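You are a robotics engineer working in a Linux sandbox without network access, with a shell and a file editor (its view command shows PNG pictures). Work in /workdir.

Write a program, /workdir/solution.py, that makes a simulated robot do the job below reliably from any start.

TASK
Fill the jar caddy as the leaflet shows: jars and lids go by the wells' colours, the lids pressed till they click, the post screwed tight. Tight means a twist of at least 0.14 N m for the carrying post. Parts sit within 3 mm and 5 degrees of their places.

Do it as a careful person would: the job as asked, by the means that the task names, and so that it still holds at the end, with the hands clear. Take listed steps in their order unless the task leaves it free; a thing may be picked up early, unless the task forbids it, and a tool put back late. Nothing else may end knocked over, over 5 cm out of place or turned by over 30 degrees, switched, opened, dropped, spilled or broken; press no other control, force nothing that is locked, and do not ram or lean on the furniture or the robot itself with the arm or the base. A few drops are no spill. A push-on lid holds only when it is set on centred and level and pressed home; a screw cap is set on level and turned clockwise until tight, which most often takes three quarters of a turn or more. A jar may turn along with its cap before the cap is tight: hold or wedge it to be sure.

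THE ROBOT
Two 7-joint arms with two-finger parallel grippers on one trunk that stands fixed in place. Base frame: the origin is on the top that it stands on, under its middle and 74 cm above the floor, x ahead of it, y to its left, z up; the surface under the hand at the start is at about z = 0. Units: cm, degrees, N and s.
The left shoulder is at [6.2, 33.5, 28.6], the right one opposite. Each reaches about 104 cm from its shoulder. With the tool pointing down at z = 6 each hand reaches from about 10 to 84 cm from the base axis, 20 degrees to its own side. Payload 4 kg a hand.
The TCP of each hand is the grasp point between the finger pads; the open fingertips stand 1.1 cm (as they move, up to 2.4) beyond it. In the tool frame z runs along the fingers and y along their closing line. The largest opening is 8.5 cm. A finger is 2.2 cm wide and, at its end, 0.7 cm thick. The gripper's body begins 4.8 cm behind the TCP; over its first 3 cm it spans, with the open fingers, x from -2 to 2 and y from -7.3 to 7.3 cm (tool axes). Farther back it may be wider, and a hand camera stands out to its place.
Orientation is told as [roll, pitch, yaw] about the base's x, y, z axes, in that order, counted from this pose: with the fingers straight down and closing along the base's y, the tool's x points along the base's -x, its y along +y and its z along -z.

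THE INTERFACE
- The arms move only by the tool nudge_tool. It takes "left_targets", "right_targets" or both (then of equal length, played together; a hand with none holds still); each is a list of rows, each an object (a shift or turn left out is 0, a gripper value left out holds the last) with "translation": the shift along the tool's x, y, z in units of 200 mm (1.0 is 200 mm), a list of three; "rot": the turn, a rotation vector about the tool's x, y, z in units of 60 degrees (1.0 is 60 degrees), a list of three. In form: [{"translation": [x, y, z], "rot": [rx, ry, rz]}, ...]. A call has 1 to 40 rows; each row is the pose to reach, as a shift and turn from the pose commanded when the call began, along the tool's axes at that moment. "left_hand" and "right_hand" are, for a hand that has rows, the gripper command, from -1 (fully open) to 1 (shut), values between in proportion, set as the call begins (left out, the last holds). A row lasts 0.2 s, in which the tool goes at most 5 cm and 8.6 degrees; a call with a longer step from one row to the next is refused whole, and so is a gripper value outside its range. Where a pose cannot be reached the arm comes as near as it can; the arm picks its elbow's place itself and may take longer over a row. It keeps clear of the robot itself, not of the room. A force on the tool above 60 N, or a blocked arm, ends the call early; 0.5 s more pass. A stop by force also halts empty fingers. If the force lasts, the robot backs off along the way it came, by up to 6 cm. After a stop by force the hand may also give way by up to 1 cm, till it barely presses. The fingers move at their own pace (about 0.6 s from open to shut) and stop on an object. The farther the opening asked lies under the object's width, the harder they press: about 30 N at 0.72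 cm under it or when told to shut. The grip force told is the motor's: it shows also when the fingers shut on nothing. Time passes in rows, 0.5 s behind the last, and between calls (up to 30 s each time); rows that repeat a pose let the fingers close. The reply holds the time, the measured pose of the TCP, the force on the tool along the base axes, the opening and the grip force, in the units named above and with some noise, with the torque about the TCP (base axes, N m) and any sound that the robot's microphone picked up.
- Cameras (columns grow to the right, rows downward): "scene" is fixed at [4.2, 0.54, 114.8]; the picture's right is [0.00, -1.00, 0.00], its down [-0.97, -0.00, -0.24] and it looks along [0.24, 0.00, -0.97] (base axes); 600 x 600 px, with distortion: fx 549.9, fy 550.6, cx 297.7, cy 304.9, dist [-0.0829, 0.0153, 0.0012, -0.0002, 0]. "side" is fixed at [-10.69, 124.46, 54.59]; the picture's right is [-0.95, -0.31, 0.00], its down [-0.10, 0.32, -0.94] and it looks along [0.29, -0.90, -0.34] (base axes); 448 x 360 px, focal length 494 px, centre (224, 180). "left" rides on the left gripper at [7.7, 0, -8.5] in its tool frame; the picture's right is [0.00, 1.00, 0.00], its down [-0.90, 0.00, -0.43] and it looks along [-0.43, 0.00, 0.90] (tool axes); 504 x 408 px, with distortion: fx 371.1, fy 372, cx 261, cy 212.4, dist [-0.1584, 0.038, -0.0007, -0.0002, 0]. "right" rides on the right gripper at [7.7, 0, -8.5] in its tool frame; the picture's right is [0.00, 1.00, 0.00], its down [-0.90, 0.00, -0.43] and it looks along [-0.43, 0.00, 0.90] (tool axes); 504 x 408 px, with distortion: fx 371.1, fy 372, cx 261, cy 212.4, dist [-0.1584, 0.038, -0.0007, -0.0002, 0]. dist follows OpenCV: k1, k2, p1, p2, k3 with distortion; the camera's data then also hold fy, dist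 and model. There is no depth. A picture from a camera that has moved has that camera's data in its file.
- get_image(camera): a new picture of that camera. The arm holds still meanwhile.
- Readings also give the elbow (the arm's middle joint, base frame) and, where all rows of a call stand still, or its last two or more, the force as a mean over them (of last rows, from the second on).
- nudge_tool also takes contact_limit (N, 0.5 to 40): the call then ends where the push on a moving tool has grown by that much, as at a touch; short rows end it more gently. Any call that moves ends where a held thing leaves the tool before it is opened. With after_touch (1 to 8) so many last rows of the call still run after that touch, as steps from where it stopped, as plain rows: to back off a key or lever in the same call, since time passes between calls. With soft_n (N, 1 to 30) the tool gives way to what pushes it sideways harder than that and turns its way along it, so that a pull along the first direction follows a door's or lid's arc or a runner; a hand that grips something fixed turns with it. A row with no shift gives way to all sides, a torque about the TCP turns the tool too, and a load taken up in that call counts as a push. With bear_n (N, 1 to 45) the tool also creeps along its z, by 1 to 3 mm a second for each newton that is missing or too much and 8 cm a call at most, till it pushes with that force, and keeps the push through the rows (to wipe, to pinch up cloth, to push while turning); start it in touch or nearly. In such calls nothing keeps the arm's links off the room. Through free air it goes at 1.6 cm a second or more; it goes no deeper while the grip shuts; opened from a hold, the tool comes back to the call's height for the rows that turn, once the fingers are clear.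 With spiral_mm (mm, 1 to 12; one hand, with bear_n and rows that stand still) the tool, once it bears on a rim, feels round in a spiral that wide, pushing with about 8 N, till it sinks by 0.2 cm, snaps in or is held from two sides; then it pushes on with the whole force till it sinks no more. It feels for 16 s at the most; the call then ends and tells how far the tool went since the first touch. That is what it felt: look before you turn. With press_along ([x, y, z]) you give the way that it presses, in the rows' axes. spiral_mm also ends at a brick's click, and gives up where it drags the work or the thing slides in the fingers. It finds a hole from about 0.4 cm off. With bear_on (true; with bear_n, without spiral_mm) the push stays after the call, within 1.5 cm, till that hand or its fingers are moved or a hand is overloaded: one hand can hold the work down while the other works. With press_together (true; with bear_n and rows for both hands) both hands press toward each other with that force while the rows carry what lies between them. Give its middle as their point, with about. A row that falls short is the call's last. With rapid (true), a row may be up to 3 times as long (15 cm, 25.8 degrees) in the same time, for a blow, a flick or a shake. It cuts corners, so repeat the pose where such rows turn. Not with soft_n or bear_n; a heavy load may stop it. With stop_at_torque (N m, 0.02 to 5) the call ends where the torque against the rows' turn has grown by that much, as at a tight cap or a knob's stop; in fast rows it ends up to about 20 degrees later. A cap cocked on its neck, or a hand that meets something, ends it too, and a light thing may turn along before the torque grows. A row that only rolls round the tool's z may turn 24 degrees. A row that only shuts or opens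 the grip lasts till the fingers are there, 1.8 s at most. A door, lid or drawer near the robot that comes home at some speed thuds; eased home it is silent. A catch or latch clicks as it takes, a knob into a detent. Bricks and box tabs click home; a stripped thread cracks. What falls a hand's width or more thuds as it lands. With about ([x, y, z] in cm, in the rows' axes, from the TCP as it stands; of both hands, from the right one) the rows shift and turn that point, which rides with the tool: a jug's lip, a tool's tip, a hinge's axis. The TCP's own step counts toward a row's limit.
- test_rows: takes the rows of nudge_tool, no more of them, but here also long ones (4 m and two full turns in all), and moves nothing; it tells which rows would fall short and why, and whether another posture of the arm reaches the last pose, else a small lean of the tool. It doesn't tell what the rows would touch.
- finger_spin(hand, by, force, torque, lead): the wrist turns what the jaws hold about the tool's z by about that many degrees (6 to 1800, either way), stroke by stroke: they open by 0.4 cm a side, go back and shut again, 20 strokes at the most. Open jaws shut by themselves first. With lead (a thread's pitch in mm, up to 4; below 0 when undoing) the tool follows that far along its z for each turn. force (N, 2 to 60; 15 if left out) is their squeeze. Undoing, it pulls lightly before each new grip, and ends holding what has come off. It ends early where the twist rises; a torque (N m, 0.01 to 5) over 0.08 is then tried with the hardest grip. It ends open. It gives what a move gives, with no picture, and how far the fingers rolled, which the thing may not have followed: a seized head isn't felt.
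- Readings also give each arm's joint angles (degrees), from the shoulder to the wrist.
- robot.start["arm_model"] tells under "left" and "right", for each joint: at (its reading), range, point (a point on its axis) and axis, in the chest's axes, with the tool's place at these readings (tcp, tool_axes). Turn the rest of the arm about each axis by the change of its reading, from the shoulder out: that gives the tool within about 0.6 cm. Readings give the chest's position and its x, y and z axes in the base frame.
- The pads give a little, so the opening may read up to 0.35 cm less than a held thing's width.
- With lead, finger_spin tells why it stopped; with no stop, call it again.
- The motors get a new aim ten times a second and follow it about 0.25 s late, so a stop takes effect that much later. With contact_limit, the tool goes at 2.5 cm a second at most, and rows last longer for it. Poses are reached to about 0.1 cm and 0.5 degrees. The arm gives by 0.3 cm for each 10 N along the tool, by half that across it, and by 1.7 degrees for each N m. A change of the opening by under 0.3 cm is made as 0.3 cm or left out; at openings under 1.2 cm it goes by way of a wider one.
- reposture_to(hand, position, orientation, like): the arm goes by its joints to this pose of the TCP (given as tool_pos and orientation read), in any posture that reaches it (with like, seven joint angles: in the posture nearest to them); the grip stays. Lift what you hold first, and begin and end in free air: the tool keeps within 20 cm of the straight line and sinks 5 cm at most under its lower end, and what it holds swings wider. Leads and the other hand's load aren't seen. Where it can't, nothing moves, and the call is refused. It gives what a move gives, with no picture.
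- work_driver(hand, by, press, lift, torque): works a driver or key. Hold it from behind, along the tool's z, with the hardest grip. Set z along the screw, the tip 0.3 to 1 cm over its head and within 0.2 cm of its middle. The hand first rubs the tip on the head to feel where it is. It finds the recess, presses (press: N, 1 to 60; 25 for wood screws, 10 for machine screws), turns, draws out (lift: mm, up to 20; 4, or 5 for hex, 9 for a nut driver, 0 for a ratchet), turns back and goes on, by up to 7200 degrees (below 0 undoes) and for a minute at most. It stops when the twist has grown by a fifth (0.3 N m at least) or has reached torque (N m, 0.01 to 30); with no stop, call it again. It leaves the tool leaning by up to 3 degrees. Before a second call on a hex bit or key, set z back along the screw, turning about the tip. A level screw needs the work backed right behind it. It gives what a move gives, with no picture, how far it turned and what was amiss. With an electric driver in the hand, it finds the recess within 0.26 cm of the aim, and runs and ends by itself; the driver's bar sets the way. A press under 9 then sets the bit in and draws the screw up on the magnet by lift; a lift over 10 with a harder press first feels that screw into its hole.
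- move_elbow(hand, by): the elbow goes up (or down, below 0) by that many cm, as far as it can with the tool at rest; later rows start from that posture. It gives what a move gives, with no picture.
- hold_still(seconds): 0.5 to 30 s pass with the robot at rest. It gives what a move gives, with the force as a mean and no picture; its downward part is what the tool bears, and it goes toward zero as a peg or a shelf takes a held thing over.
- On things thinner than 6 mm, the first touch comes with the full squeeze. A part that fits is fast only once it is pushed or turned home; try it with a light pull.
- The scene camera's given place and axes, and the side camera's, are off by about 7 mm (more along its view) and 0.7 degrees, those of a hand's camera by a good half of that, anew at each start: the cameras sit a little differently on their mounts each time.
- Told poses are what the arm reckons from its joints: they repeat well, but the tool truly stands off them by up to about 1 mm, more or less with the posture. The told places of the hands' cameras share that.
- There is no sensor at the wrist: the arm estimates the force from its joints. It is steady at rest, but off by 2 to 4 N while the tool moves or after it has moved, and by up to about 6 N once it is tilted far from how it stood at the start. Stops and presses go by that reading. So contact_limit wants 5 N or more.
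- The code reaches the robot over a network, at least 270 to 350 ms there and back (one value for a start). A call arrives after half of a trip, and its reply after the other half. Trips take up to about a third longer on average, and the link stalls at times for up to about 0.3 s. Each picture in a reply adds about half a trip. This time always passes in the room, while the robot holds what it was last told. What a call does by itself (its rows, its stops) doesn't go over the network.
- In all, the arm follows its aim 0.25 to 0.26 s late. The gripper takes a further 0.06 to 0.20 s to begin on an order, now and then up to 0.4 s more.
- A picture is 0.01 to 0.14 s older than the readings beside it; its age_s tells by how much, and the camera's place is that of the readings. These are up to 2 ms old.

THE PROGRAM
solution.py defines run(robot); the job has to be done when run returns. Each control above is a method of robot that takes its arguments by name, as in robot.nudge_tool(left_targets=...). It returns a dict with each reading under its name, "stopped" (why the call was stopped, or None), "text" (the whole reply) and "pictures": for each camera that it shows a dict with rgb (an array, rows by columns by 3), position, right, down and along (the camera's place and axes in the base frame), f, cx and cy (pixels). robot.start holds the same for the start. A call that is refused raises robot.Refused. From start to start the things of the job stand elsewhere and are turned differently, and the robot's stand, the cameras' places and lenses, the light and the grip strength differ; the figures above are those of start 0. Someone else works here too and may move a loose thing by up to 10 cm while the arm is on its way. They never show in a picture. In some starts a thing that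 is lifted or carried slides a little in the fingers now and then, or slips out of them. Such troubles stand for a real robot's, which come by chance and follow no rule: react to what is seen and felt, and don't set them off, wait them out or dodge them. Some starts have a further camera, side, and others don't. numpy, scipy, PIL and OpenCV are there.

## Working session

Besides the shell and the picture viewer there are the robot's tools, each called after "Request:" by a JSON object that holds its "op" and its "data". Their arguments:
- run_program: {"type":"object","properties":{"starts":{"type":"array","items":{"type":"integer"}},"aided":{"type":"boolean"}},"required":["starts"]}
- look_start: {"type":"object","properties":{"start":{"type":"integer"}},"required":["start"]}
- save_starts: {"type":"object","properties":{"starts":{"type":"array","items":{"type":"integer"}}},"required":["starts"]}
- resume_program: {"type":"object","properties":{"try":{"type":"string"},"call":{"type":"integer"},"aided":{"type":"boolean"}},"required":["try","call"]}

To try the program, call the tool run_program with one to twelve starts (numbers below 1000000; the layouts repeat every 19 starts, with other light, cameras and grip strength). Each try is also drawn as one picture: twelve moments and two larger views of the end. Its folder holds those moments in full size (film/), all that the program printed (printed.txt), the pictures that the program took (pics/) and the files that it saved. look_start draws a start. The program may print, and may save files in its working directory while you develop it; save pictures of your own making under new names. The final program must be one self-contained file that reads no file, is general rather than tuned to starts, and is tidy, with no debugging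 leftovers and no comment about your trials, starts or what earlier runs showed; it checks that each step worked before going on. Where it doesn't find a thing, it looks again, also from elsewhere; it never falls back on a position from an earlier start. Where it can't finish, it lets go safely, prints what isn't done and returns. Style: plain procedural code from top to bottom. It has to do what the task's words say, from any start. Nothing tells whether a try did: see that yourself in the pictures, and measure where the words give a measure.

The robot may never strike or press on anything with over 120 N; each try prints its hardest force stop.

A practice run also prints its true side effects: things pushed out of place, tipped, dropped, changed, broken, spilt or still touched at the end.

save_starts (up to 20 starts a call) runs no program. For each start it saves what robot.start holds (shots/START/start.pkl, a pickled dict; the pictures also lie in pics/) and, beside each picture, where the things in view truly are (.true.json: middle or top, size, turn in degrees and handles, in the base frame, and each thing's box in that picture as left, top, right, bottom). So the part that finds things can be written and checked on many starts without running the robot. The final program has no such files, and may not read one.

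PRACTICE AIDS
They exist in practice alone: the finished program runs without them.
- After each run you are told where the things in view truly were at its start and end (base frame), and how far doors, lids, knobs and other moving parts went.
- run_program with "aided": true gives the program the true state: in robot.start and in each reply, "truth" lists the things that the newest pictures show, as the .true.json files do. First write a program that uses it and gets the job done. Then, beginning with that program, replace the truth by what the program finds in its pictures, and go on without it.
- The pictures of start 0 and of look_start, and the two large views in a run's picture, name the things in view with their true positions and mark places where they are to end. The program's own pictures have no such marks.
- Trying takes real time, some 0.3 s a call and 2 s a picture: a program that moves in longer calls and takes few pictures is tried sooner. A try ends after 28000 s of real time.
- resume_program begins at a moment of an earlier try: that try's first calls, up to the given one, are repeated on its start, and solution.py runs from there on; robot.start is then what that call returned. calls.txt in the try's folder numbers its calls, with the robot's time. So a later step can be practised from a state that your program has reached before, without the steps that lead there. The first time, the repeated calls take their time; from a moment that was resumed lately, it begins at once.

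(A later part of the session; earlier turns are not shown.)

```bash
cd /workdir; cat src/b_vision.py
```

```text
# ---------------------------------------------------------------- pictures

def camera_pose(picture, mount=None):
    """The camera's place and axes, corrected for how it sits on the hand."""
    mount = STATE['mount'][picture['hand']] if mount is None else mount
    axes = picture['axes']
    return picture['eye'] + axes @ mount[:3], axes @ cv2.Rodrigues(np.radians(mount[3:]))[0]


def project(picture, points, mount=None):
    eye, axes = camera_pose(picture, mount)
    x, y, depth = np.moveaxis((points - eye) @ axes, -1, 0)
    depth = np.maximum(depth, .5)
    x, y = x / depth, y / depth
    k1, k2, p1, p2 = picture['dist'][:4]
    r2 = np.minimum(x * x + y * y, 1.5)
    gain = 1 + (k1 + k2 * r2) * r2 + 2 * (p1 * y + p2 * x)
    (fx, _, cx), (_, fy, cy) = picture['lens'][:2]
    return np.stack([fx * (x * gain + p2 * r2) + cx, fy * (y * gain + p1 * r2) + cy], -1)


def paint_over(mask, picture, points):
    eye, axes = camera_pose(picture)
    points = points[unit(points - eye) @ axes[:, 2] > .5]
    if len(points) > 2:
        cv2.fillConvexPoly(mask, cv2.convexHull(project(picture, points).astype(np.int32)), 0)


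def prepare_picture(raw, hand, opening):
    """A picture with its camera's data and the mask of what the robot itself doesn't hide."""
    u, _, v = np.linalg.svd(np.array([raw['right'], raw['down'], raw['along']], float).T)
    picture = dict(hand=hand, rgb=np.asarray(raw['rgb'], np.float32), eye=np.array(raw['position'], float),
                   axes=u @ v, dist=np.array(raw.get('dist', np.zeros(5)), float), maps={},
                   lens=np.array([[raw['f'], 0, raw['cx']], [0, raw.get('fy', raw['f']), raw['cy']], [0, 0, 1.]]))
    picture['opening'] = opening
    return picture


def open_view(picture, part=None, point=None):
    """Mask of the pixels that show neither the robot nor another part in front of point."""
    mask = np.ones(picture['rgb'].shape[:2], np.uint8)
    eye = picture['eye']
    tool = picture['axes'] @ np.array([[0, 1, 0], np.cross(CAMERA_ALONG, [0, 1, 0]), CAMERA_ALONG])
    for piece in finger_pieces(picture['opening']):
        paint_over(mask, picture, picture['eye'] + (piece - CAMERA_AT) @ tool.T)
    columns = [(shoulder[:2], 5, 32) for shoulder in SHOULDERS.values()] + [((2, 0), 6, 12), ((0, 0), 4, 40)]
    bodies = [np.concatenate([radius * circle(12) + [x, y, z] for z in np.linspace(0, height, 9)])
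              for (x, y), radius, height in columns]
    for other in PARTS.values():
        if other is not part and other['foot'] is not None:
            alike = part is not None and other['colour'] == part['colour'] and part['foot'] is None
            if alike or point is None or np.linalg.norm(mark_of(other) - eye) < np.linalg.norm(point - eye):
                bodies += list(rim_points(other['kind'], other['foot'], other['axis']).reshape(-1, 24, 3))
    for body in bodies:
        paint_over(mask, picture, body)
    return cv2.erode(mask, np.ones((5, 5), np.uint8), borderValue=0)


def find_white(pictures):
    """The gains that make the table grey and of a standard brightness in a camera's pictures."""
    pixels = np.concatenate([picture['rgb'][:250:4, ::4].reshape(-1, 3) for picture in pictures])
    usable = pixels[(pixels.max(1) < 250) & (pixels.min(1) > 30)]
    tints = np.log(usable / usable.mean(1, keepdims=True))
    white = np.median(tints, 0)
    for _ in range(3):
        off = np.linalg.norm(tints - white, axis=1)
        white = np.median(tints[off <= np.percentile(off, 60)], 0)
    levels = np.r_[usable[off < .2].mean(1), pixels[pixels.max(1) >= 250].mean(1)]
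    return np.float32(np.exp(white) * np.percentile(levels, 70) / 192)


def ramp(values, low, high):
    return np.clip((values - low) / (high - low), 0, 1)


def paint_map(picture, paint):
    """How much each pixel looks like the paint, from 0 to 1; for 'shade' and 'slate', how dark or like a mat
    it is; for 'edges', a complex number with twice the angle of the slope there."""
    maps = picture['maps']
    if not maps:
        maps['smooth'] = cv2.GaussianBlur(picture['rgb'], (0, 0), .8) / STATE['white'][picture['hand']]
        red, green, blue = cv2.split(maps['smooth'])
        value = np.maximum(np.maximum(red, green), blue) + 20
        a, b = (red - (green + blue) / 2) / value, .866 * (green - blue) / value
        maps['glare'] = 1 + .8 * ramp(cv2.blur(picture['rgb'].max(-1), (3, 3)), 238, 253)
        maps.update(hue=np.degrees(np.arctan2(b, a)), saturation=np.hypot(a, b), shade=-2 * np.log(value))
        maps['slate'] = 2 * maps['shade'] + 6 * np.clip((blue - red) / value, -.1, .2)
    if paint not in maps:
        shade, saturation = maps['shade'], maps['saturation']
        if paint in PAINTS:
            hue, spread, low, high = PAINTS[paint]
            maps[paint] = np.exp(-(((maps['hue'] - hue + 180) % 360 - 180) / spread / maps['glare']) ** 2) * ramp(saturation, low, high)
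        elif paint == 'edges':
            logs = 2 * np.log(maps['smooth'] + 20)
            slopes = (cv2.Sobel(logs, -1, 1, 0) + 1j * cv2.Sobel(logs, -1, 0, 1)) / 8
            doubled = (slopes ** 2).sum(-1) / ((abs(slopes) ** 2).sum(-1) + .006)
            maps[paint] = cv2.GaussianBlur(doubled.real, (0, 0), 1.5) + 1j * cv2.GaussianBlur(doubled.imag, (0, 0), 1.5)
        elif paint == 'metal':
            blurred = cv2.GaussianBlur(shade, (0, 0), 1)
            slope = np.hypot(cv2.Sobel(blurred, -1, 1, 0), cv2.Sobel(blurred, -1, 0, 1)) / 8
            maps[paint] = cv2.GaussianBlur(ramp(slope, .015, .08) * ramp(saturation, .35, .2), (0, 0), 1.5)
        else:
            size = int(np.clip(2400 / picture['eye'][2], 50, 240)) | 1
            kernel, blurred = np.ones((size, size), np.uint8), cv2.GaussianBlur(shade, (0, 0), 3)
            if paint == 'black':
                maps[paint] = ramp(shade - cv2.morphologyEx(blurred, cv2.MORPH_OPEN, kernel), .25, .7) * ramp(shade, -10.1, -9.5)
            else:
                maps[paint] = ramp(shade - cv2.medianBlur(np.uint8((blurred + 12) * 40), size) / 40 + 12, .7, -.3)
            maps[paint] = np.float32(maps[paint] * ramp(saturation, .3, .15))
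    return maps[paint]


def look_up(image, pixels):
    """The image's values at the nearest pixels; its border stands for all that lies outside."""
    return image[np.clip(pixels[..., 1] + .5, 0, image.shape[0] - 1).astype(int),
                 np.clip(pixels[..., 0] + .5, 0, image.shape[1] - 1).astype(int)]


def climb(score, guesses, step, rounds=7, count=300):
    """The best scoring row near the guesses, by trying ever smaller changes of the best ones."""
    random = np.random.default_rng(0)
    for k in range(rounds):
        best = guesses[np.argsort(-score(guesses))[:max(3, 24 - 4 * k)]]
        changes = random.normal(size=(count, len(step))) * step * .68 ** k
        guesses = np.concatenate([best, best[random.integers(len(best), size=count)] + changes])
    scores = score(guesses)
    return guesses[scores.argmax()], scores.max()


def find_edges(picture, mask, outline, reach):
    """Seeks an outline's edges across its line. Gives the points, the pixels found, the normals, their number."""
    points, tangents, outward, paints = outline
    pixels = project(picture, points)
    normals = unit(project(picture, points + .01 * tangents) - pixels) @ [[0, 1], [-1, 0]]
    normals *= np.sign(dot(normals, project(picture, points + .01 * outward) - pixels) + 1e-9)[:, None]
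    scales = picture['lens'][0, 0] / np.linalg.norm(points - picture['eye'], axis=1)
    seen = (look_up(mask, pixels + 2 * normals) & look_up(mask, pixels - 2 * normals)) > 0
    points, pixels, normals, scales, paints = (a[seen] for a in (points, pixels, normals, scales, paints))
    if not seen.any():
        return points, pixels, normals, 0
    spans = np.maximum(reach * scales, 2)[:, None]
    steps = np.arange(-np.ceil(spans.max()) - 4, np.ceil(spans.max()) + 4.1, .5)
    lines = np.float32(pixels[:, None] + steps[:, None] * normals[:, None])
    likeness = np.zeros(lines.shape[:2])
    for paint in set(paints):
        likeness[paints == paint] = look_up(paint_map(picture, paint), lines[paints == paint])
    colours = cv2.remap(picture['maps']['smooth'], lines, None, cv2.INTER_LINEAR, borderMode=cv2.BORDER_REPLICATE)
    slopes = np.linalg.norm(colours[:, 8:-4] - colours[:, 4:-8], axis=-1) * look_up(mask, lines[:, 6:-6])
    drops = np.clip(likeness[:, :-12] - likeness[:, 12:], 0, 1)
    drops[paints == 'metal'] = 0
    steps = steps[6:-6]
    peaks = (slopes >= np.roll(slopes, 1, 1)) & (slopes >= np.roll(slopes, -1, 1)) & (abs(steps) <= spans)
    merit = np.sqrt(slopes) * (.25 + drops) * np.exp(-.7 * (steps / spans) ** 2) * peaks
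    best = merit.argmax(1)[:, None]
    top = np.take_along_axis(slopes, best, 1)
    weights = np.maximum(slopes - .7 * top, 0) * (abs(steps - steps[best]) <= 2) + 1e-12
    shifts = (weights @ steps / weights.sum(1))[:, None]
    found = (merit.max(1) > 0) & (top[:, 0] > 5)
    return points[found], (pixels + shifts * normals)[found], normals[found], seen.sum()


def soften(errors, scale):
    """Residuals whose squares grow only slowly for outliers."""
    return np.sign(errors) * scale * np.sqrt(np.log1p((errors / scale) ** 2))


# ---------------------------------------------------------------- finding the caddy, the mats and the leaflet

def find_flat(pictures, paint, inner, outer, low, high):
    """The pose (x, y, yaw) at which the inner points show most of the paint and the outer ones least."""
    masks = [open_view(picture) for picture in pictures]

    def score(poses):
        total = count = 0
        for picture, mask in zip(pictures, masks):
            ins, outs = (project(picture, from_flat(poses, local)) for local in (inner, outer))
            seen = look_up(mask, ins) & look_up(mask, outs)
            image = paint_map(picture, paint)
            total = total + seen * np.clip(look_up(image, ins) - look_up(image, outs), -.5, 1)
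            count = count + seen
        return (total / (count + .3)).mean(-1)

    guesses = np.random.default_rng(0).uniform(low, high, (3000, 3))
    pose = climb(score, guesses, np.array([2, 2, 6]))[0]
    return climb(score, pose[None], np.array([1, 1, 5]))


def border_pairs(half, height, offsets):
    """Pairs of points inside and outside a rectangle's border."""
    along = np.linspace(-.85, .85, 9)
    places = np.array([p for side in (-1, 1) for t in along for p in ((side, t), (t, side))])
    normals = np.trunc(places)
    return [np.concatenate([np.c_[places * half + sign * offset * normals, np.full(len(places), height)]
                            for offset in offsets]) for sign in (-1, 1)]


def ring_outline(pose):
    around = circle(32)
    local = (WELLS[:, None] + RING_RADIUS * around).reshape(-1, 3)
    outward = from_flat((0, 0, pose[2]), np.tile(around, (len(WELLS), 1)))
    return from_flat(pose, local), np.cross(UP, outward), outward, np.repeat(ROOM['wells'], len(around))


def ring_likeness(pictures, pose, radii):
    """For each well and each colour, how much of that colour lies round the well."""
    total, count = np.zeros((len(WELLS), len(COLOURS))), np.zeros((len(WELLS), 1))
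    local = WELLS[:, None, None] + circle(24)[:, None] * np.array(radii)[:, None]
    for picture in pictures:
        pixels = project(picture, from_flat(pose, local.reshape(-1, 3)).reshape(local.shape))
        seen = look_up(open_view(picture), pixels).min(-1)
        count += seen.sum(1, keepdims=True)
        for k, colour in enumerate(COLOURS):
            total[:, k] += (look_up(paint_map(picture, colour), pixels).max(-1) * seen).sum(1)
    return total / (count + 3)


def fit_caddy(pictures, reaches, calibrate=False):
    """Fits the caddy's pose to its rings, and the cameras' mounts if asked. Gives the share of edges that agree."""
    masks = [open_view(picture) for picture in pictures]
    start = ROOM['caddy']
    for reach in reaches:
        pose = ROOM['caddy']
        edges = [find_edges(picture, mask, ring_outline(pose), reach) for picture, mask in zip(pictures, masks)]

        def errors(values):
            mounts = dict(zip(HANDS, values[3:].reshape(-1, 6)))
            return np.concatenate([
                dot(project(picture, from_flat(values[:3], to_flat(pose, points)), mounts.get(picture['hand']))
                    - pixels, normals) for picture, (points, pixels, normals, _) in zip(pictures, edges)])

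        values = np.concatenate([pose, *STATE['mount'].values()]) if calibrate else pose
        values = least_squares(lambda v: np.r_[soften(errors(v), max(.7, 4 * reach)), (v[:3] - start) * [1, 1, 2], v[3:]],
                               values, max_nfev=12).x
        ROOM['caddy'] = values[:3]
        STATE['mount'].update(zip(HANDS, values[3:].reshape(-1, 6)))
    return (abs(errors(values)) < 1.5).sum() / (sum(edge[3] for edge in edges) + 10)


def find_caddy(pictures):
    """Finds the caddy by its outline and reads the colours of its wells."""
    pose, score = find_flat(pictures, 'any', *border_pairs(CADDY_HALF, CADDY_TOP, (.7, 1.6)), (15, -35, 0), (58, 35, 180))
    if score < .25:
        return False
    radii = (2, 2.3, 2.55, 2.8, 3.1)
    if 'wells' in ROOM:
        order = [COLOURS.index(colour) for colour in ROOM['wells']]
        pose = max((pose, pose + [0, 0, 180]), key=lambda p: ring_likeness(pictures, p, radii)[:, order].trace())
    else:
        likeness = ring_likeness(pictures, pose, radii)
        ROOM['wells'] = [COLOURS[k] for k in linear_sum_assignment(-likeness)[1]]
    ROOM['caddy'] = pose
    return True


def find_furniture(pictures):
    """Finds the two mats beside the caddy and the leaflet behind it."""
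    pairs = border_pairs(MAT_HALF, MAT_TOP, (.3, .7, 1.4))
    ROOM['mats'] = []
    for hand, side in HANDS.items():
        own = [picture for picture in pictures if picture['hand'] == hand]
        near, far = sorted(ROOM['caddy'][1] + side * np.array([18, 44]))
        pose, score = find_flat(own, 'slate', *pairs, (26, near, -18), (44, far, 18))
        if score > .3:
            ROOM['mats'].append(pose)
    drawings = [(15, 6.2), (5, 6), (-5, 7.5), (-15, 7.1), (15, 20.3), (5, 20.2), (-5, 20.2), (-15, 20.2)]
    shifts = [((0, 0), (0, -4.6)), ((-2.5, -.5), (-2.5, -4.6)), ((2.5, .3), (2.5, -3.8)),
              ((2, .8), (2, 4.4)), ((-2.5, .3), (-2.5, 4.4)), ((3, 0), (5, -1.5)), ((-3, -.5), (-5, 1.5))]
    inked, blank = (np.array([(up + shift[k][1]) * LEAFLET_SLOPE + [0, across + shift[k][0], 0]
                              for across, up in drawings for shift in shifts]) for k in (0, 1))
    ahead = [picture for picture in pictures if picture['axes'][0, 2] > .05]
    ROOM['leaflet'] = find_flat(ahead, 'shade', inked, blank, (42, -28, -15), (64, 28, 15))[0]


# ---------------------------------------------------------------- finding the parts

def paint_of(part, paint):
    return {'own': part['colour'], 'filling': FILLINGS.get(part['colour'])}.get(paint, paint)


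@cache
def outline_table(kind):
< truncated lines 282-308 >
..."
    samples = []
    for low, r_low, high, r_high, paint, weight in SHAPES[kind]['faces']:
        length = np.hypot(high - low, r_high - r_low)
        shares = (np.arange(np.ceil(length / 1.2)) + .5) / np.ceil(length / 1.2)
        for share in shares:
            radius = r_low + share * (r_high - r_low)
            around = circle(10 if radius > .8 else 6)
            for outward in around[around[:, 0] > (-2 if abs(r_high - r_low) > .5 else .2)]:
                samples.append((radius * outward + (low + share * (high - low)) * UP,
                                ((high - low) * outward + (r_low - r_high) * UP) / length,
                                weight * radius * length / len(shares) / len(around), paint))
    return [np.array(column) for column in zip(*samples)]


def part_scores(part, views, feet, axes):
    """For poses of a part: how well the views show its colours there, and how well its outline."""
    local, normals, areas, paints = face_points(part['kind'])
    totals, shown = 0, .15
    for picture, mask in views:
        eye = camera_pose(picture)[0]
        frames = np.swapaxes(frame_about(axes, eye - feet), 1, 2)
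        away, _, level = dot(frames, (eye - feet)[:, None]).T
        weights = areas * np.maximum(dot(normals, unit(np.c_[away, 0 * away, level][:, None] - local)), 0)
        pixels = project(picture, feet[:, None] + local @ frames)
        seen = weights * look_up(mask, pixels)
        likeness = np.zeros(seen.shape)
        for paint in set(paints):
            likeness[:, paints == paint] = look_up(paint_map(picture, paint_of(part, paint)), pixels[:, paints == paint])
        points, tangents, _, shows = outline_points(part['kind'], away, level, 3)
        pixels, ahead = (project(picture, feet[:, None] + p @ frames) for p in (points, points + .01 * tangents))
        shows = shows * look_up(mask, pixels)
        crisp = -(look_up(paint_map(picture, 'edges'), pixels) * (unit(ahead - pixels) @ [1, -1j]) ** 2).real
        weight = (seen.sum(1) / (weights.sum(1) + 1e-9)) ** 2 * np.minimum(40 / np.hypot(away, level), 1)
        totals += weight * np.array([dot(seen, likeness) / (seen.sum(1) + 1e-9), dot(shows, crisp) / (shows.sum(1) + 1)])
        shown += weight
    return np.maximum(totals / shown, 0) if views else np.zeros((2, len(feet)))


def ground_gap(kind, feet, axes):
    points = rim_points(kind, feet, axes, 8)
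    return (points[..., 2] - ground_height(points)).min(-1)


def unrest(kind, feet, axes):
    """A penalty for poses that sink into what is under them or float above it."""
    gap = ground_gap(kind, feet, axes)
    return .12 * np.maximum(-gap - .15, 0) + .09 * np.clip(gap - .3, 0, 3)


def match_score(part, views, feet, axes):
    colour, outline = part_scores(part, views, feet, axes)
    return np.sqrt(colour) * (.3 + outline)


def match_part(part, views, marks, axes, step):
    """The best pose of a part near the guessed ones, by its colours. Gives the score, the foot and the axis."""
    mark = SHAPES[part['kind']]['mark']

    def score(rows):
        axes = unit(rows[:, 3:])
        feet = rows[:, :3] - mark * axes
        return match_score(part, views, feet, axes) - unrest(part['kind'], feet, axes)

    row, best = climb(score, np.c_[marks, axes], step, rounds=6, count=120)
    return best, row[:3] - mark * unit(row[3:]), unit(row[3:])


def part_outline(part, foot, axis, eye):
    """The edges that a part shows to the eye: points, tangents, outward directions and paints."""
    frame = frame_about(axis, eye - foot)
    away, _, level = (eye - foot) @ frame
    points, tangents, outward, shows = (a[0] for a in outline_points(part['kind'], np.array([away]), np.array([level])))
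    ends, paints = outline_table(part['kind'])[-2:]
    steps = np.r_[-1.5:0:.25, .5:12:.4]
    rays = points[:, None] + unit([away, 0, level] - points)[:, None] * steps[:, None]
    for low, r_low, high, r_high, paint, _ in SHAPES[part['kind']]['faces']:
        radii = np.interp(rays[..., 2], (low, high), (r_low, r_high), left=0, right=0)
        inside = np.hypot(rays[..., 0], rays[..., 1]) < radii - .06
        shows &= ~(inside & ((steps > 0) | ((ends == 'body') & (paints == paint))[:, None])).any(1)
    if part['placed']:
        shows &= (foot + points @ frame.T)[:, 2] > CADDY_TOP
    paints = np.array([paint_of(part, paint) for paint in paints])
    return tuple(a[shows] for a in (foot + points @ frame.T, tangents @ frame.T, outward @ frame.T, paints))


def fit_part(part, views, foot, axis, freedom):
    """Fits a part's pose to its edges, by the shifts and turns that are the rows of freedom.

    Gives the share of edges that agree, the foot and the axis.
    """
    pivot = foot + SHAPES[part['kind']]['mark'] * axis
    values = np.zeros(len(freedom))

    def moved(points, values, inverse=False):
        shift, turn = np.split(values @ freedom, 2)
        turn = cv2.Rodrigues(turn / 4)[0]
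        return (points - pivot - shift) @ turn + pivot if inverse else (points - pivot) @ turn.T + pivot + shift

    for reach in (.45, .3, .2, .12, .12):
        base, tip = moved(np.array([foot, foot + axis]), values)
        edges = [find_edges(picture, mask, part_outline(part, base, tip - base, camera_pose(picture)[0]), reach)
                 for picture, mask in views]
        fixed = [moved(edge[0], values, inverse=True) for edge in edges]

        def errors(values):
            return np.concatenate([dot(project(picture, moved(points, values)) - edge[1], edge[2]) / grain(picture, pivot)
                                   for (picture, _), points, edge in zip(views, fixed, edges)])

        values = least_squares(lambda v: np.r_[soften(errors(v), max(.8, 6 * reach)), v], values, max_nfev=10).x
    base, tip = moved(np.array([foot, foot + axis]), values)
    return (abs(errors(values)) < 1.3).sum() / (sum(edge[3] for edge in edges) + 5), base, tip - base


def grain(picture, point):
    """The pixels by which an edge at this point may well be off."""
    return max(1, 28 / np.linalg.norm(point - picture['eye']))


def views_of(part, pictures, point):
    """The pictures that have the point in their field, each with its mask."""
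    inside = [picture for picture in pictures
              if (abs(project(picture, point) - picture['lens'][:2, 2]) < picture['lens'][:2, 2] + 20).all()]
    return [(picture, open_view(picture, part, point)) for picture in inside]


def colour_spots(part, pictures, on_caddy):
    """The places over the table at which the pictures agree best on a crisp patch of the part's colour."""
    spots = np.meshgrid(np.arange(-6, 72), layout_middle() + np.arange(-61, 62), SHAPES[part['kind']]['heights'])
    spots = np.stack(spots, -1).reshape(-1, 3)
    spots = spots[spots[:, 2] > ground_height(spots) + .5]
    sheet = [up * LEAFLET_SLOPE + [0, across, 0] for up in (2, 10, 20, 30) for across in range(-21, 22, 6)]
    total, count = np.zeros(len(spots)), np.zeros(len(spots))
    for picture in pictures:
        mask = open_view(picture, part)
        paint_over(mask, picture, from_flat(ROOM['leaflet'], sheet))
        if not on_caddy:
            paint_over(mask, picture, from_flat(ROOM['caddy'], box_points((-13.5, -7.7, 0), (13.5, 7.7, CADDY_TOP), 5)))
        image, width = paint_map(picture, part['colour']) * mask, 500 / picture['eye'][2]
        patch = cv2.blur(image, (int(3 * width),) * 2) - .7 * cv2.blur(image, (int(7 * width),) * 2)
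        patch *= cv2.blur(abs(paint_map(picture, 'edges')) * mask, (int(4 * width),) * 2) ** 2
        pixels = project(picture, spots)
        total += look_up(np.maximum(patch, 0) ** (1 / 3) * mask, pixels)
        count += look_up(mask, pixels)
    merit, chosen = total / (count + 1) / (1 + .02 * spots[:, 2] + .7 * (ground_height(spots) > MAT_TOP)), []
    while len(chosen) < 10 and merit.max() > .04:
        chosen.append(spots[merit.argmax()])
        merit[np.linalg.norm(spots[:, :2] - chosen[-1][:2], axis=1) < 2.5] = 0
    return chosen


def judge_pose(part, views, foot, axis, freedom=np.eye(6), resting=True):
    """Fits a guessed pose to the edges. Gives how sure the result is (1 for a plain sight), the foot and the axis."""
    agreed, foot, axis = fit_part(part, views, foot, axis, freedom)
    sure = agreed * np.sqrt(part_scores(part, views, foot[None], axis[None])[0, 0])
    return (sure - resting * unrest(part['kind'], foot, axis)) / SHAPES[part['kind']]['plain'], foot, axis


def pose_at(part, views, spot, spread=1.):
    """Tries a part standing, lying and leaning near a spot. Gives the best sureness, foot and axis."""
    leaning = [np.cos(slant) * UP + np.sin(slant) * circle(12) for slant in (.35, .7, 1.1)]
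    families = [(UP[None], 300, (0, 0, 0)), (circle(36), 900, (.15, .15, .04)), (np.vstack(leaning), 600, (.15, .15, .1))]
    mark, best = SHAPES[part['kind']]['mark'], (0, None, None)
    for rank, (axes, count, turn) in enumerate(families):
        axes = np.resize(axes, (int(count * spread ** 3), 3))
        marks = spot + np.random.default_rng(0).normal(size=axes.shape) * [spread, spread, .7]
        marks[:, 2] -= ground_gap(part['kind'], marks - mark * axes, axes) * (np.arange(len(axes)) % 5 > 0)
        score, foot, axis = match_part(part, views, marks, axes, np.r_[.6, .6, .4, turn])
        if score < .25:
            continue
        poses = [(foot, axis), (foot + 2 * mark * axis, -axis)]
        for pose in poses[:2 if part['kind'] == 'jar' else 1]:
            sure, foot, axis = judge_pose(part, views, *pose)
            if part['kind'] == 'lid' and axis[2] < 0:
                foot, axis = foot + 2 * mark * axis, -axis
            best = max(best, (sure - .03 * rank, foot, axis), key=lambda match: match[0])
        if best[0] > .9:
            break
    return best


def lying_pose(kind, foot, axis):
    """The pose in which a part that lies this way rests on the ground, across a mat's edge if need be."""
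    stations, radii = np.array([(station, radius) for low, high, radius in SHAPES[kind]['solids']
                                for station in np.linspace(low + .2, high - .3, 14)]).T
    level = unit(axis * [1, 1, 0])
    heights = ground_height(foot + stations[:, None] * level) + radii
    slopes = np.arange(-.4, .4, .005)[:, None]
    feet = (heights - slopes * stations).max(1)
    best = (feet + slopes[:, 0] * stations[-1] / 2).argmin()
    return np.r_[foot[:2], feet[best]], unit(level + slopes[best] * UP)


def settle(part, views, sure, foot, axis):
    """Takes a part to stand or lie on the ground if that fits the views as well as the pose found."""
    tilt, kind = angle_between(axis, UP), part['kind']
    mark = foot + SHAPES[kind]['mark'] * axis
    if abs(tilt - 90) > 72:
        flat = np.sign(axis[2]) * UP
        base = mark - SHAPES[kind]['mark'] * flat
        rises = ground_height(mark + circle(8)) - rim_points(kind, base, flat)[:, 2].min()
        base = base + rises[abs(rises).argmin()] * UP
    elif abs(tilt - 90) < 20:
        base, flat = lying_pose(kind, foot, axis)
    else:
        return sure, foot, axis
    rise = (base + SHAPES[kind]['mark'] * flat - mark)[2]
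    if abs(rise) > (1.5 if len(views) == 1 else .7):
        return sure, foot, axis
    if len(views) == 1:
        ray = mark - camera_pose(views[0][0])[0]
        base = base + rise * (ray / ray[2] - UP)
    match = judge_pose(part, views, base, flat, SLIDING)
    leeway = .3 if angle_between(axis, flat) < 6 else .15 if len(views) == 1 else .03
    return match if match[0] > sure - leeway else (sure, foot, axis)


def track_part(part, pictures):
    """Measures a part's pose anew, starting from where it was. Gives the sureness, the foot and the axis."""
    views = views_of(part, pictures, mark_of(part))
    if not views:
        return 0, None, None
    match = judge_pose(part, views, part['foot'], part['axis'], .3 * SLIDING)
    if match[0] < .7:
        other = pose_at(part, views, mark_of(part), 1.2)
        if other[0] > max(match[0] + .15, .3):
            return settle(part, views, *other)
    return match


def share_in_view(part, picture):
    points = rim_points(part['kind'], part['foot'], part['axis'])
    return look_up(open_view(picture, part, mark_of(part)), project(picture, points)).mean()


def detect_part(part, pictures, spread):
    """The most likely pose of a part anywhere in the pictures. Gives the sureness, the foot and the axis."""
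    best = (0, None, None)
    for spot in colour_spots(part, pictures, on_caddy=spread > 1 and part['kind'] != 'post'):
        if best[0] < .8:
            best = max(best, pose_at(part, views_of(part, pictures, spot), spot, spread), key=lambda match: match[0])
    return best


def find_parts(pictures, least):
    """Looks in the pictures for all parts whose place isn't known; the plain ones claim their places first."""
    for needed, spread in ((.7, 1), (least, 1.8)):
        for part in sorted(PARTS.values(), key=lambda part: ('lid', 'post', 'jar').index(part['kind'])):
            if part['foot'] is None:
                sure, foot, axis = detect_part(part, pictures, spread)
                if sure > needed:
                    _, part['foot'], part['axis'] = settle(part, views_of(part, pictures, foot), sure, foot, axis)
    for kind in ('jar', 'lid'):
        sort_colours([part for part in PARTS.values() if part['kind'] == kind and part['foot'] is not None
                      and not part['placed']], pictures)


def sort_colours(parts, pictures):
    """Deals out the poses found among parts of one kind so that their colours match best on the whole."""
    poses = [(part['foot'], part['axis'], views_of(part, pictures, mark_of(part))) for part in parts]
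    likeness = [[part_scores(part, views, foot[None], axis[None])[0, 0] + .05 * (foot is part['foot'])
                 for foot, axis, views in poses] for part in parts]
    for part, k in zip(parts, linear_sum_assignment(-np.reshape(likeness, (len(parts),) * 2))[1]):
        part['foot'], part['axis'], _ = poses[k]


def solid_distance(part, points):
    along = (points - part['foot']) @ part['axis']
    across = np.sqrt(np.maximum(dot(points - part['foot'], points - part['foot']) - along ** 2, 0))
    return np.min([corner_distance(abs(along - (low + high) / 2) - (high - low) / 2, across - radius)
                   for low, high, radius in SHAPES[part['kind']]['solids']], axis=0)


def corner_distance(*gaps):
    """The distance from a body, given how far a point lies beyond each of its faces."""
    return np.sqrt(sum(np.maximum(gap, 0) ** 2 for gap in gaps)) + np.minimum(np.max(gaps, axis=0), 0)


def list_parts():
    PARTS.clear()
    for kind, colour in [(kind, colour) for kind in ('jar', 'lid') for colour in COLOURS] + [('post', 'wood')]:
        name = 'post' if kind == 'post' else f'{colour} {kind}'
        PARTS[name] = dict(name=name, kind=kind, colour=colour, foot=None, axis=None, placed=False,
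                           fast=False, last=None, searches=0)
```

```bash
cd /workdir; sed -n 278,312p src/b_vision.py; cat src/c_plan.py
```

```text
@cache
def outline_table(kind):
    """Sample places on a part's rims and flanks: station, radius, direction, side of the body, kind of edge, paint."""
    samples = [(station, radius, way, side, end, paint)
               for station, radius, paint, side, end in SHAPES[kind]['rims'] for way in circle(int(16 * radius))]
    samples += [(low + share * (high - low), r_low + share * (r_high - r_low), (0, side, 0), 0, 'flank', paint)
                for low, r_low, high, r_high, paint in SHAPES[kind]['sides']
                for side in (-1, 1) for share in np.linspace(0, 1, 5)]
    return [np.array(column) for column in zip(*samples)]


def outline_points(kind, away, level, step=1):
    """For eyes at (away, 0, level) in a part's axes: its edges' points, tangents, outward directions, and which show."""
    stations, radii, ways, sides, ends, _ = (column[::step] for column in outline_table(kind))
    away, rise, flank = away[:, None], level[:, None] - stations, ends == 'flank'
    ways = unit(ways + (flank * radii / np.sqrt(np.maximum(away ** 2 - radii ** 2, .1)))[..., None] * [1, 0, 0])
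    near = (away * ways[..., 0] - radii) / np.hypot(away, rise)
    end_shows = (rise * sides < 0) & (ends != 'band')
    beyond = np.select([ends == 'body', ends == 'sunk', ends == 'mouth'], [near < -.03, near < .15, near > .25], True)
    shows = np.where(end_shows, beyond, (near > .08) & (ends != 'mouth'))
    shows = np.where(flank, (away > 1.3 * radii) & (away > .25 * abs(rise)), shows)
    tangents = np.where(flank[:, None], UP, ways[..., [1, 0, 2]] * [-1, 1, 0])
    outward = np.where((flank | end_shows)[..., None], ways, -sides[:, None] * UP)
    return radii[:, None] * ways + stations[:, None] * UP, tangents, outward, shows


@cache
def face_points(kind):
    """Sample points of a part's faces, with their normals, weights and paints."""
    samples = []
    for low, r_low, high, r_high, paint, weight in SHAPES[kind]['faces']:
        length = np.hypot(high - low, r_high - r_low)
        shares = (np.arange(np.ceil(length / 1.2)) + .5) / np.ceil(length / 1.2)
# ---------------------------------------------------------------- arms and free space

def tool_pose(hand):
    readings = STATE['readings']
    turn = Rotation.from_euler('xyz', readings[f'{hand}_orientation'], degrees=True)
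    return np.array(readings[f'{hand}_tool_pos'], float), turn.as_matrix() @ TOOL_DOWN


def joints_of(hand):
    return np.array(STATE['readings'][f'{hand}_joint angles']) * JOINT_SIGNS[hand]


def opening_of(hand):
    return STATE['readings'][f'{hand}_grip_width']


def holds(hand):
    return bool(STATE['held']) and STATE['held']['hand'] == hand


def tool_axes(yaw, pitch=0):
    return Rotation.from_euler('xyz', (0, pitch, yaw), degrees=True).as_matrix() @ TOOL_DOWN


def joints_for(hand, position, axes):
    """The joint angles that reach a pose with the elbow up, or None."""
    wrist = position - WRIST_TO_TCP * axes[:, 2] - SHOULDERS[hand]
    reach = np.linalg.norm(wrist)
    bend = np.arccos(np.clip((reach ** 2 - UPPER_ARM ** 2 - FOREARM ** 2) / (2 * UPPER_ARM * FOREARM), -1, 1))
    swing = np.arctan2(wrist[1], wrist[0])
    lift = np.arccos(wrist[2] / reach) - np.arctan2(FOREARM * np.sin(bend), UPPER_ARM + FOREARM * np.cos(bend))
    rest = Rotation.from_euler('ZY', (swing, lift + bend)).as_matrix().T @ (axes * [-1, -1, 1])
    sign = 1 if rest[0, 2] > -abs(rest[1, 2]) else -1
    joints = np.degrees([swing, lift, 0, bend, np.arctan2(sign * rest[1, 2], sign * rest[0, 2]),
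                         sign * np.arccos(np.clip(rest[2, 2], -1, 1)), np.arctan2(sign * rest[2, 1], -sign * rest[2, 0])])
    return joints if joints[3] > 20 and (abs(joints) < JOINT_LIMITS - 4).all() else None


def arm_chain(hand, joints):
    """Elbows, wrists, TCPs and tool axes for rows of joint angles."""
    joints = np.atleast_2d(joints)
    upper = Rotation.from_euler('ZYZ', joints[:, :3], degrees=True)
    lower = upper * Rotation.from_euler('y', joints[:, 3:4], degrees=True)
    tool = lower * Rotation.from_euler('ZYZ', joints[:, 4:], degrees=True)
    elbows = SHOULDERS[hand] + UPPER_ARM * upper.as_matrix()[..., 2]
    wrists = elbows + FOREARM * lower.as_matrix()[..., 2]
    return elbows, wrists, wrists + WRIST_TO_TCP * tool.as_matrix()[..., 2], tool.as_matrix() * [-1, -1, 1]


@cache
def hand_points(opening):
    """Points that enclose the hand, its camera and the wrist, in the tool's axes."""
    body = [radius * circle(12) + [0, 0, z] for z, radius in
            ((-10, 4.2), (-12, 4.4), (-14.5, 5.2), (-18, 5.4), (-22, 5.6), (-26, 6), (-31, 6.5), (-36, 5))]
    fittings = [box_points((-5.8, -1.9, -12), (-3, 1.9, -8), 2), box_points((6.4, -1.8, -11.7), (10, 1.8, -8.1), 1.8),
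                box_points((3.5, -4.9, -16.6), (8.2, 4.9, -13.3), 2.5)]
    return np.concatenate(finger_pieces(opening) + body + fittings)


def rod_distance(points, start, end, radius):
    start, way = np.array(start, float), np.subtract(end, start)
    shares = np.clip((points - start) @ way / (way @ way), 0, 1)
    return np.linalg.norm(points - start - shares[:, None] * way, axis=1) - radius


def room_distance(points, skip=None):
    """How far points are from all that stands on the table. Heights over flat tops count more, being known well."""
    x, z = points[:, 0], points[:, 2]
    rods = [((0, 0, 0), (0, 0, 120), 5), ((4.5, 0, 0), (4.5, 0, 9), 6.5)]
    rods += [(shoulder * [1, 1, 0], shoulder, 5.5) for shoulder in SHOULDERS.values()]
    distances = [3 * z]
    if 'leaflet' in ROOM:
        behind, across, _ = to_flat(ROOM['leaflet'], points).T
        distances += [np.max([z * LEAFLET_SLOPE[0] - behind * LEAFLET_SLOPE[2], abs(across) - LEAFLET_HALF,
                              z - LEAFLET_LENGTH * LEAFLET_SLOPE[2]], axis=0) - 1.2,
                      np.maximum(ROOM['leaflet'][0] + SILL_BEHIND - x, z - SILL_TOP), ROOM['leaflet'][0] + WALL_BEHIND - x,
                      np.maximum(-inside_by(ROOM['caddy'], CADDY_HALF, points), 2 * (z - CADDY_TOP))]
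        distances += [np.maximum(-inside_by(mat, MAT_HALF, points) - .2, 3 * (z - MAT_TOP)) for mat in ROOM['mats']]
        rods.append((*from_flat(ROOM['caddy'], [(0, 0, 0), (0, 0, STUD_TOP - .4)]), .4))
        rods += [(*from_flat(mat, [(*MAT_PIN, 0), (*MAT_PIN, 1.8)]), .9) for mat in ROOM['mats'] if mat[1] < ROOM['caddy'][1]]
    distances += [rod_distance(points, *rod) for rod in rods]
    low, high = points.min(0) - 14, points.max(0) + 14
    for part in PARTS.values():
        skipped = skip and part['colour'] == skip['colour'] and (part is skip or part['placed'])
        if not skipped and part['foot'] is not None and (low < part['foot']).all() and (part['foot'] < high).all():
            distances.append(solid_distance(part, points))
    return np.min(distances, axis=0)


def arm_clearance(hand, joints, points):
    """How far an arm at these joint angles keeps from the room, and it and its hand's points from the other arm."""
    other = other_hand(hand)
    elbows, wrists = arm_chain(hand, joints)[:2]
    shares = np.linspace(0, 1, 6)[:, None, None]
    links = np.vstack([*(elbows + shares * (wrists - elbows)), *(elbows + .6 * shares * (SHOULDERS[hand] - elbows))])
    corners = [SHOULDERS[other]] + [a[0] for a in arm_chain(other, joints_of(other))[:3]]
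    return min(room_distance(links).min() - 6,
               *(rod_distance(these, start, end, 7 + radius).min()
                 for these, radius in ((links, 6), (points[::5], 0)) for start, end in zip(corners, corners[1:])))


def other_hand(hand):
    return 'left' if hand == 'right' else 'right'


def path_clearance(hand, postures):
    """The least clearance of the arm, the hand and its load as the joints go straight from posture to posture."""
    joints = np.vstack([np.linspace(a, b, 2 + int(abs(b - a)[:6].max() / 3 + abs(b - a)[6] / 12))
                        for a, b in zip(postures, postures[1:])])
    local, held = hand_points(round(opening_of(hand), 1))[::3], STATE['held']
    part = held['part'] if holds(hand) else None
    if part:
        local = np.vstack([local, rim_points(part['kind'], held['grip']['foot'], held['grip']['axis'], 8)])
    positions, axes = arm_chain(hand, joints)[2:]
    points = (positions[:, None] + local @ np.swapaxes(axes, 1, 2)).reshape(-1, 3)
    return min(room_distance(points, part).min(), arm_clearance(hand, joints, points))


# ---------------------------------------------------------------- planning how to move a part

def grips_of(kind):
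    """Ways to hold a part: its foot and axis in the tool's axes, with the axis leaning from the hand's by lean."""
    if kind == 'jar':
        table = [(lean, 3.6 + .3 * (lean > 0), 0, 1, 4.2) for lean in (0, 12, 22, 35, 50, 62, 90, 130)]
    elif kind == 'lid':
        tip = finger_tip(4.5)
        table = [(0, .45, 0, tip, 4.5), (90, .8, 0, 1.4, 4.5), (135, 1.25, 1.1, tip, 4.5)]
        table += [(lean, .55, .18 / np.sin(np.radians(lean)) - 1.1, tip, 4.5) for lean in (12, 22, 34, 46, 58)]
    else:
        table = [(0, 10.05, 0, .65, 3.4), (-45, 4.7, 0, 1.9, 1.2), (-55, 5.3, 0, 1.9, 1.2), (90, 6, 0, 1.8, 1.2),
                 (90, 3.6, 0, 1.9, 1.2), (90, 10.05, 0, 1.4, 3.4)]
    table += [(-lean, station, -x, z, width) for lean, station, x, z, width in table if lean > 0]
    grips = []
    for lean, station, x, z, width in table:
        axis = np.array([np.sin(np.radians(lean)), 0, -np.cos(np.radians(lean))])
        grips.append(dict(lean=lean, foot=np.array([x, 0, z]) - station * axis, axis=axis, width=width))
    return grips


def holding_pose(grip, foot, axis, closing):
    """The tool's pose at which a part in this grip has this foot and axis, with the fingers closing along closing."""
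    axes = frame_about(axis, closing) @ frame_about(grip['axis'], (0, 1, 0)).T
    return foot - axes @ grip['foot'], axes


def drawn_back(position, axes):
    """The place, back along the fingers, from which the hand looks at a part and goes for it."""
    return position - axes[:, 2] * max(9, (HOVER_HEIGHT - position[2]) / max(-axes[2, 2], .75))


def raised(position):
    return position + UP * max(7, HOVER_HEIGHT - position[2])


def grip_clearance(part, grip, position, axes, opening):
    """The least clearance as the open hand comes along its fingers and the shut one goes straight up."""
    shares = np.array([0, .07, .16, .3, .5, .75, 1])[:, None, None]
    coming = hand_points(opening) @ axes.T + position + shares * (drawn_back(position, axes) - position)
    going = hand_points(grip['width']) @ axes.T + position + shares[::2] * (raised(position) - position)
    return room_distance(np.vstack([*coming, *going]), part).min()


def best_stance(part, hand, grip, foot, axis, slacks, margin):
    """The best turn of the hand round a part at this pose, and the fingers' opening; None if there is no room."""
    stances = []
    round_it = frame_about(axis, np.cross(UP, axis) + .01 * from_flat((0, 0, ROOM['caddy'][2]), (1, 0, 0))[0])
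    for closing in circle(24) @ round_it.T:
        position, axes = holding_pose(grip, foot, axis, closing)
        tilt = angle_between(axes[:, 2], -UP)
        if tilt > 66 or any(hand == name and np.linalg.norm(position - place) < 2.5 and np.trace(axes.T @ turn) > 2.7
                            for name, place, turn in STATE['shunned']):
            continue
        joints = [joints_for(hand, place, axes) for place in (position, drawn_back(position, axes), raised(position))]
        if any(angles is None for angles in joints) or np.ptp(joints, axis=0)[4:].max() > 50:
            continue
        strain = np.maximum(abs(np.array(joints)) - JOINT_LIMITS + 14, 0).max() / 15 + max(70 - joints[0][3], 0) / 40
        strain += max(-HANDS[hand] * position[1] - 8, 0) / 25
        cost = (tilt / 50) ** 2 + strain + abs(joints[0][6] - joints_of(hand)[6]) / 500 + 3 * axes[2, 1] ** 2
        stances.append(dict(cost=cost, position=position, axes=axes, joints=joints))
    best = None
    for stance in sorted(stances, key=lambda stance: stance['cost']):
        if best and stance['cost'] >= best['cost']:
            break
        points = hand_points(grip['width']) @ stance['axes'].T + stance['position']
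        if arm_clearance(hand, stance['joints'], points) < 1:
            continue
        for slack in slacks:
            opening = round(grip['width'] + slack, 1)
            room = grip_clearance(part, grip, stance['position'], stance['axes'], opening)
            cost = stance['cost'] + 3 * max(1.05 - room, 0) + (slacks[0] - slack)
            if room > margin and (not best or cost < best['cost']):
                best = dict(stance, cost=cost, opening=opening, room=room)
            if room > 1.05 or room < -1:
                break
    return best


def seat_of(part):
    """Where a part's foot belongs in the caddy."""
    place = (0, 0) if part['kind'] == 'post' else WELLS[ROOM['wells'].index(part['colour']), :2]
    return from_flat(ROOM['caddy'], (*place, SEATS[part['kind']]))[0]


def free_places(part, axes):
    """Poses with one of the axes in which a part can rest on level ground, away from other things, the best first."""
    spots = np.meshgrid(np.arange(16, 52, 1.5), layout_middle() + np.arange(-51, 52, 1.5), 0)
    spots = np.stack(spots, -1).reshape(-1, 3)
    spots[:, 2] = ground_height(spots)
    length = SHAPES[part['kind']]['solids'][-1][1]
    from_shoulders = np.min([np.linalg.norm((spots - shoulder)[:, :2], axis=1) for shoulder in SHOULDERS.values()], 0)
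    merit = np.minimum(room_distance(spots + 3 * UP, part), 5 + length / 2) - .3 * np.maximum(29 - from_shoulders, 0)
    merit -= .03 * np.linalg.norm(spots[:, :2] - ROOM['caddy'][:2], axis=1) + .02 * np.linalg.norm(spots - part['foot'], axis=1)
    for mat in ROOM['mats']:
        merit[abs(inside_by(mat, MAT_HALF, spots)) < max(3.5, length / 2 + .5)] -= 20
    merit[spots[:, 2] > MAT_TOP] -= 20
    places = []
    for _ in range(5):
        spot = spots[merit.argmax()]
        merit[np.linalg.norm(spots - spot, axis=1) < 7] -= 3
        for axis in axes:
            foot = spot - length / 2 * axis
            places.append((foot + UP * (spot[2] - rim_points(part['kind'], foot, axis)[:, 2].min()), axis))
    return places


def plan_move(part, margin, to_caddy=True):
    """The next move of a part: to its seat if that can be, else to stand it up in the open, else to lay it anew."""
    kind, grips = part['kind'], grips_of(part['kind'])
    upright = [grip for grip in grips if abs(grip['lean']) < 70]
    direct = [grip for grip in upright if abs(grip['lean']) < (40 if kind == 'jar' else 25)]
    stages = []
    if to_caddy:
        stages.append((direct, [(seat_of(part), UP)], None))
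    stages.append((upright, free_places(part, [UP]), grips[:1]))
    if part['axis'][2] < .7:
        stages.append((grips, free_places(part, unit(circle(8) + .063 * (kind == 'post') * UP)), upright))
    for stage_grips, places, next_grips in stages:
        picks = [(hand, grip, best_stance(part, hand, grip, part['foot'], part['axis'], PICK_SLACKS, margin))
                 for hand in HANDS for grip in stage_grips]
        plans = []
        for hand, grip, pick in sorted((pick for pick in picks if pick[2]), key=lambda pick: pick[2]['cost'])[:4]:
            for foot, axis in places:
                put = best_stance(part, hand, grip, foot, axis, PUT_SLACKS, margin)
                if put and (not next_grips or any(best_stance(part, name, then, foot, axis, PICK_SLACKS, .8)
                                                  for name in HANDS for then in next_grips)):
                    plans.append(dict(hand=hand, grip=grip, pick=pick, put=put, foot=foot, axis=axis, final=not next_grips))
                    break
        if plans:
            return min(plans, key=lambda plan: plan['pick']['cost'] + plan['put']['cost'])
    return None
```

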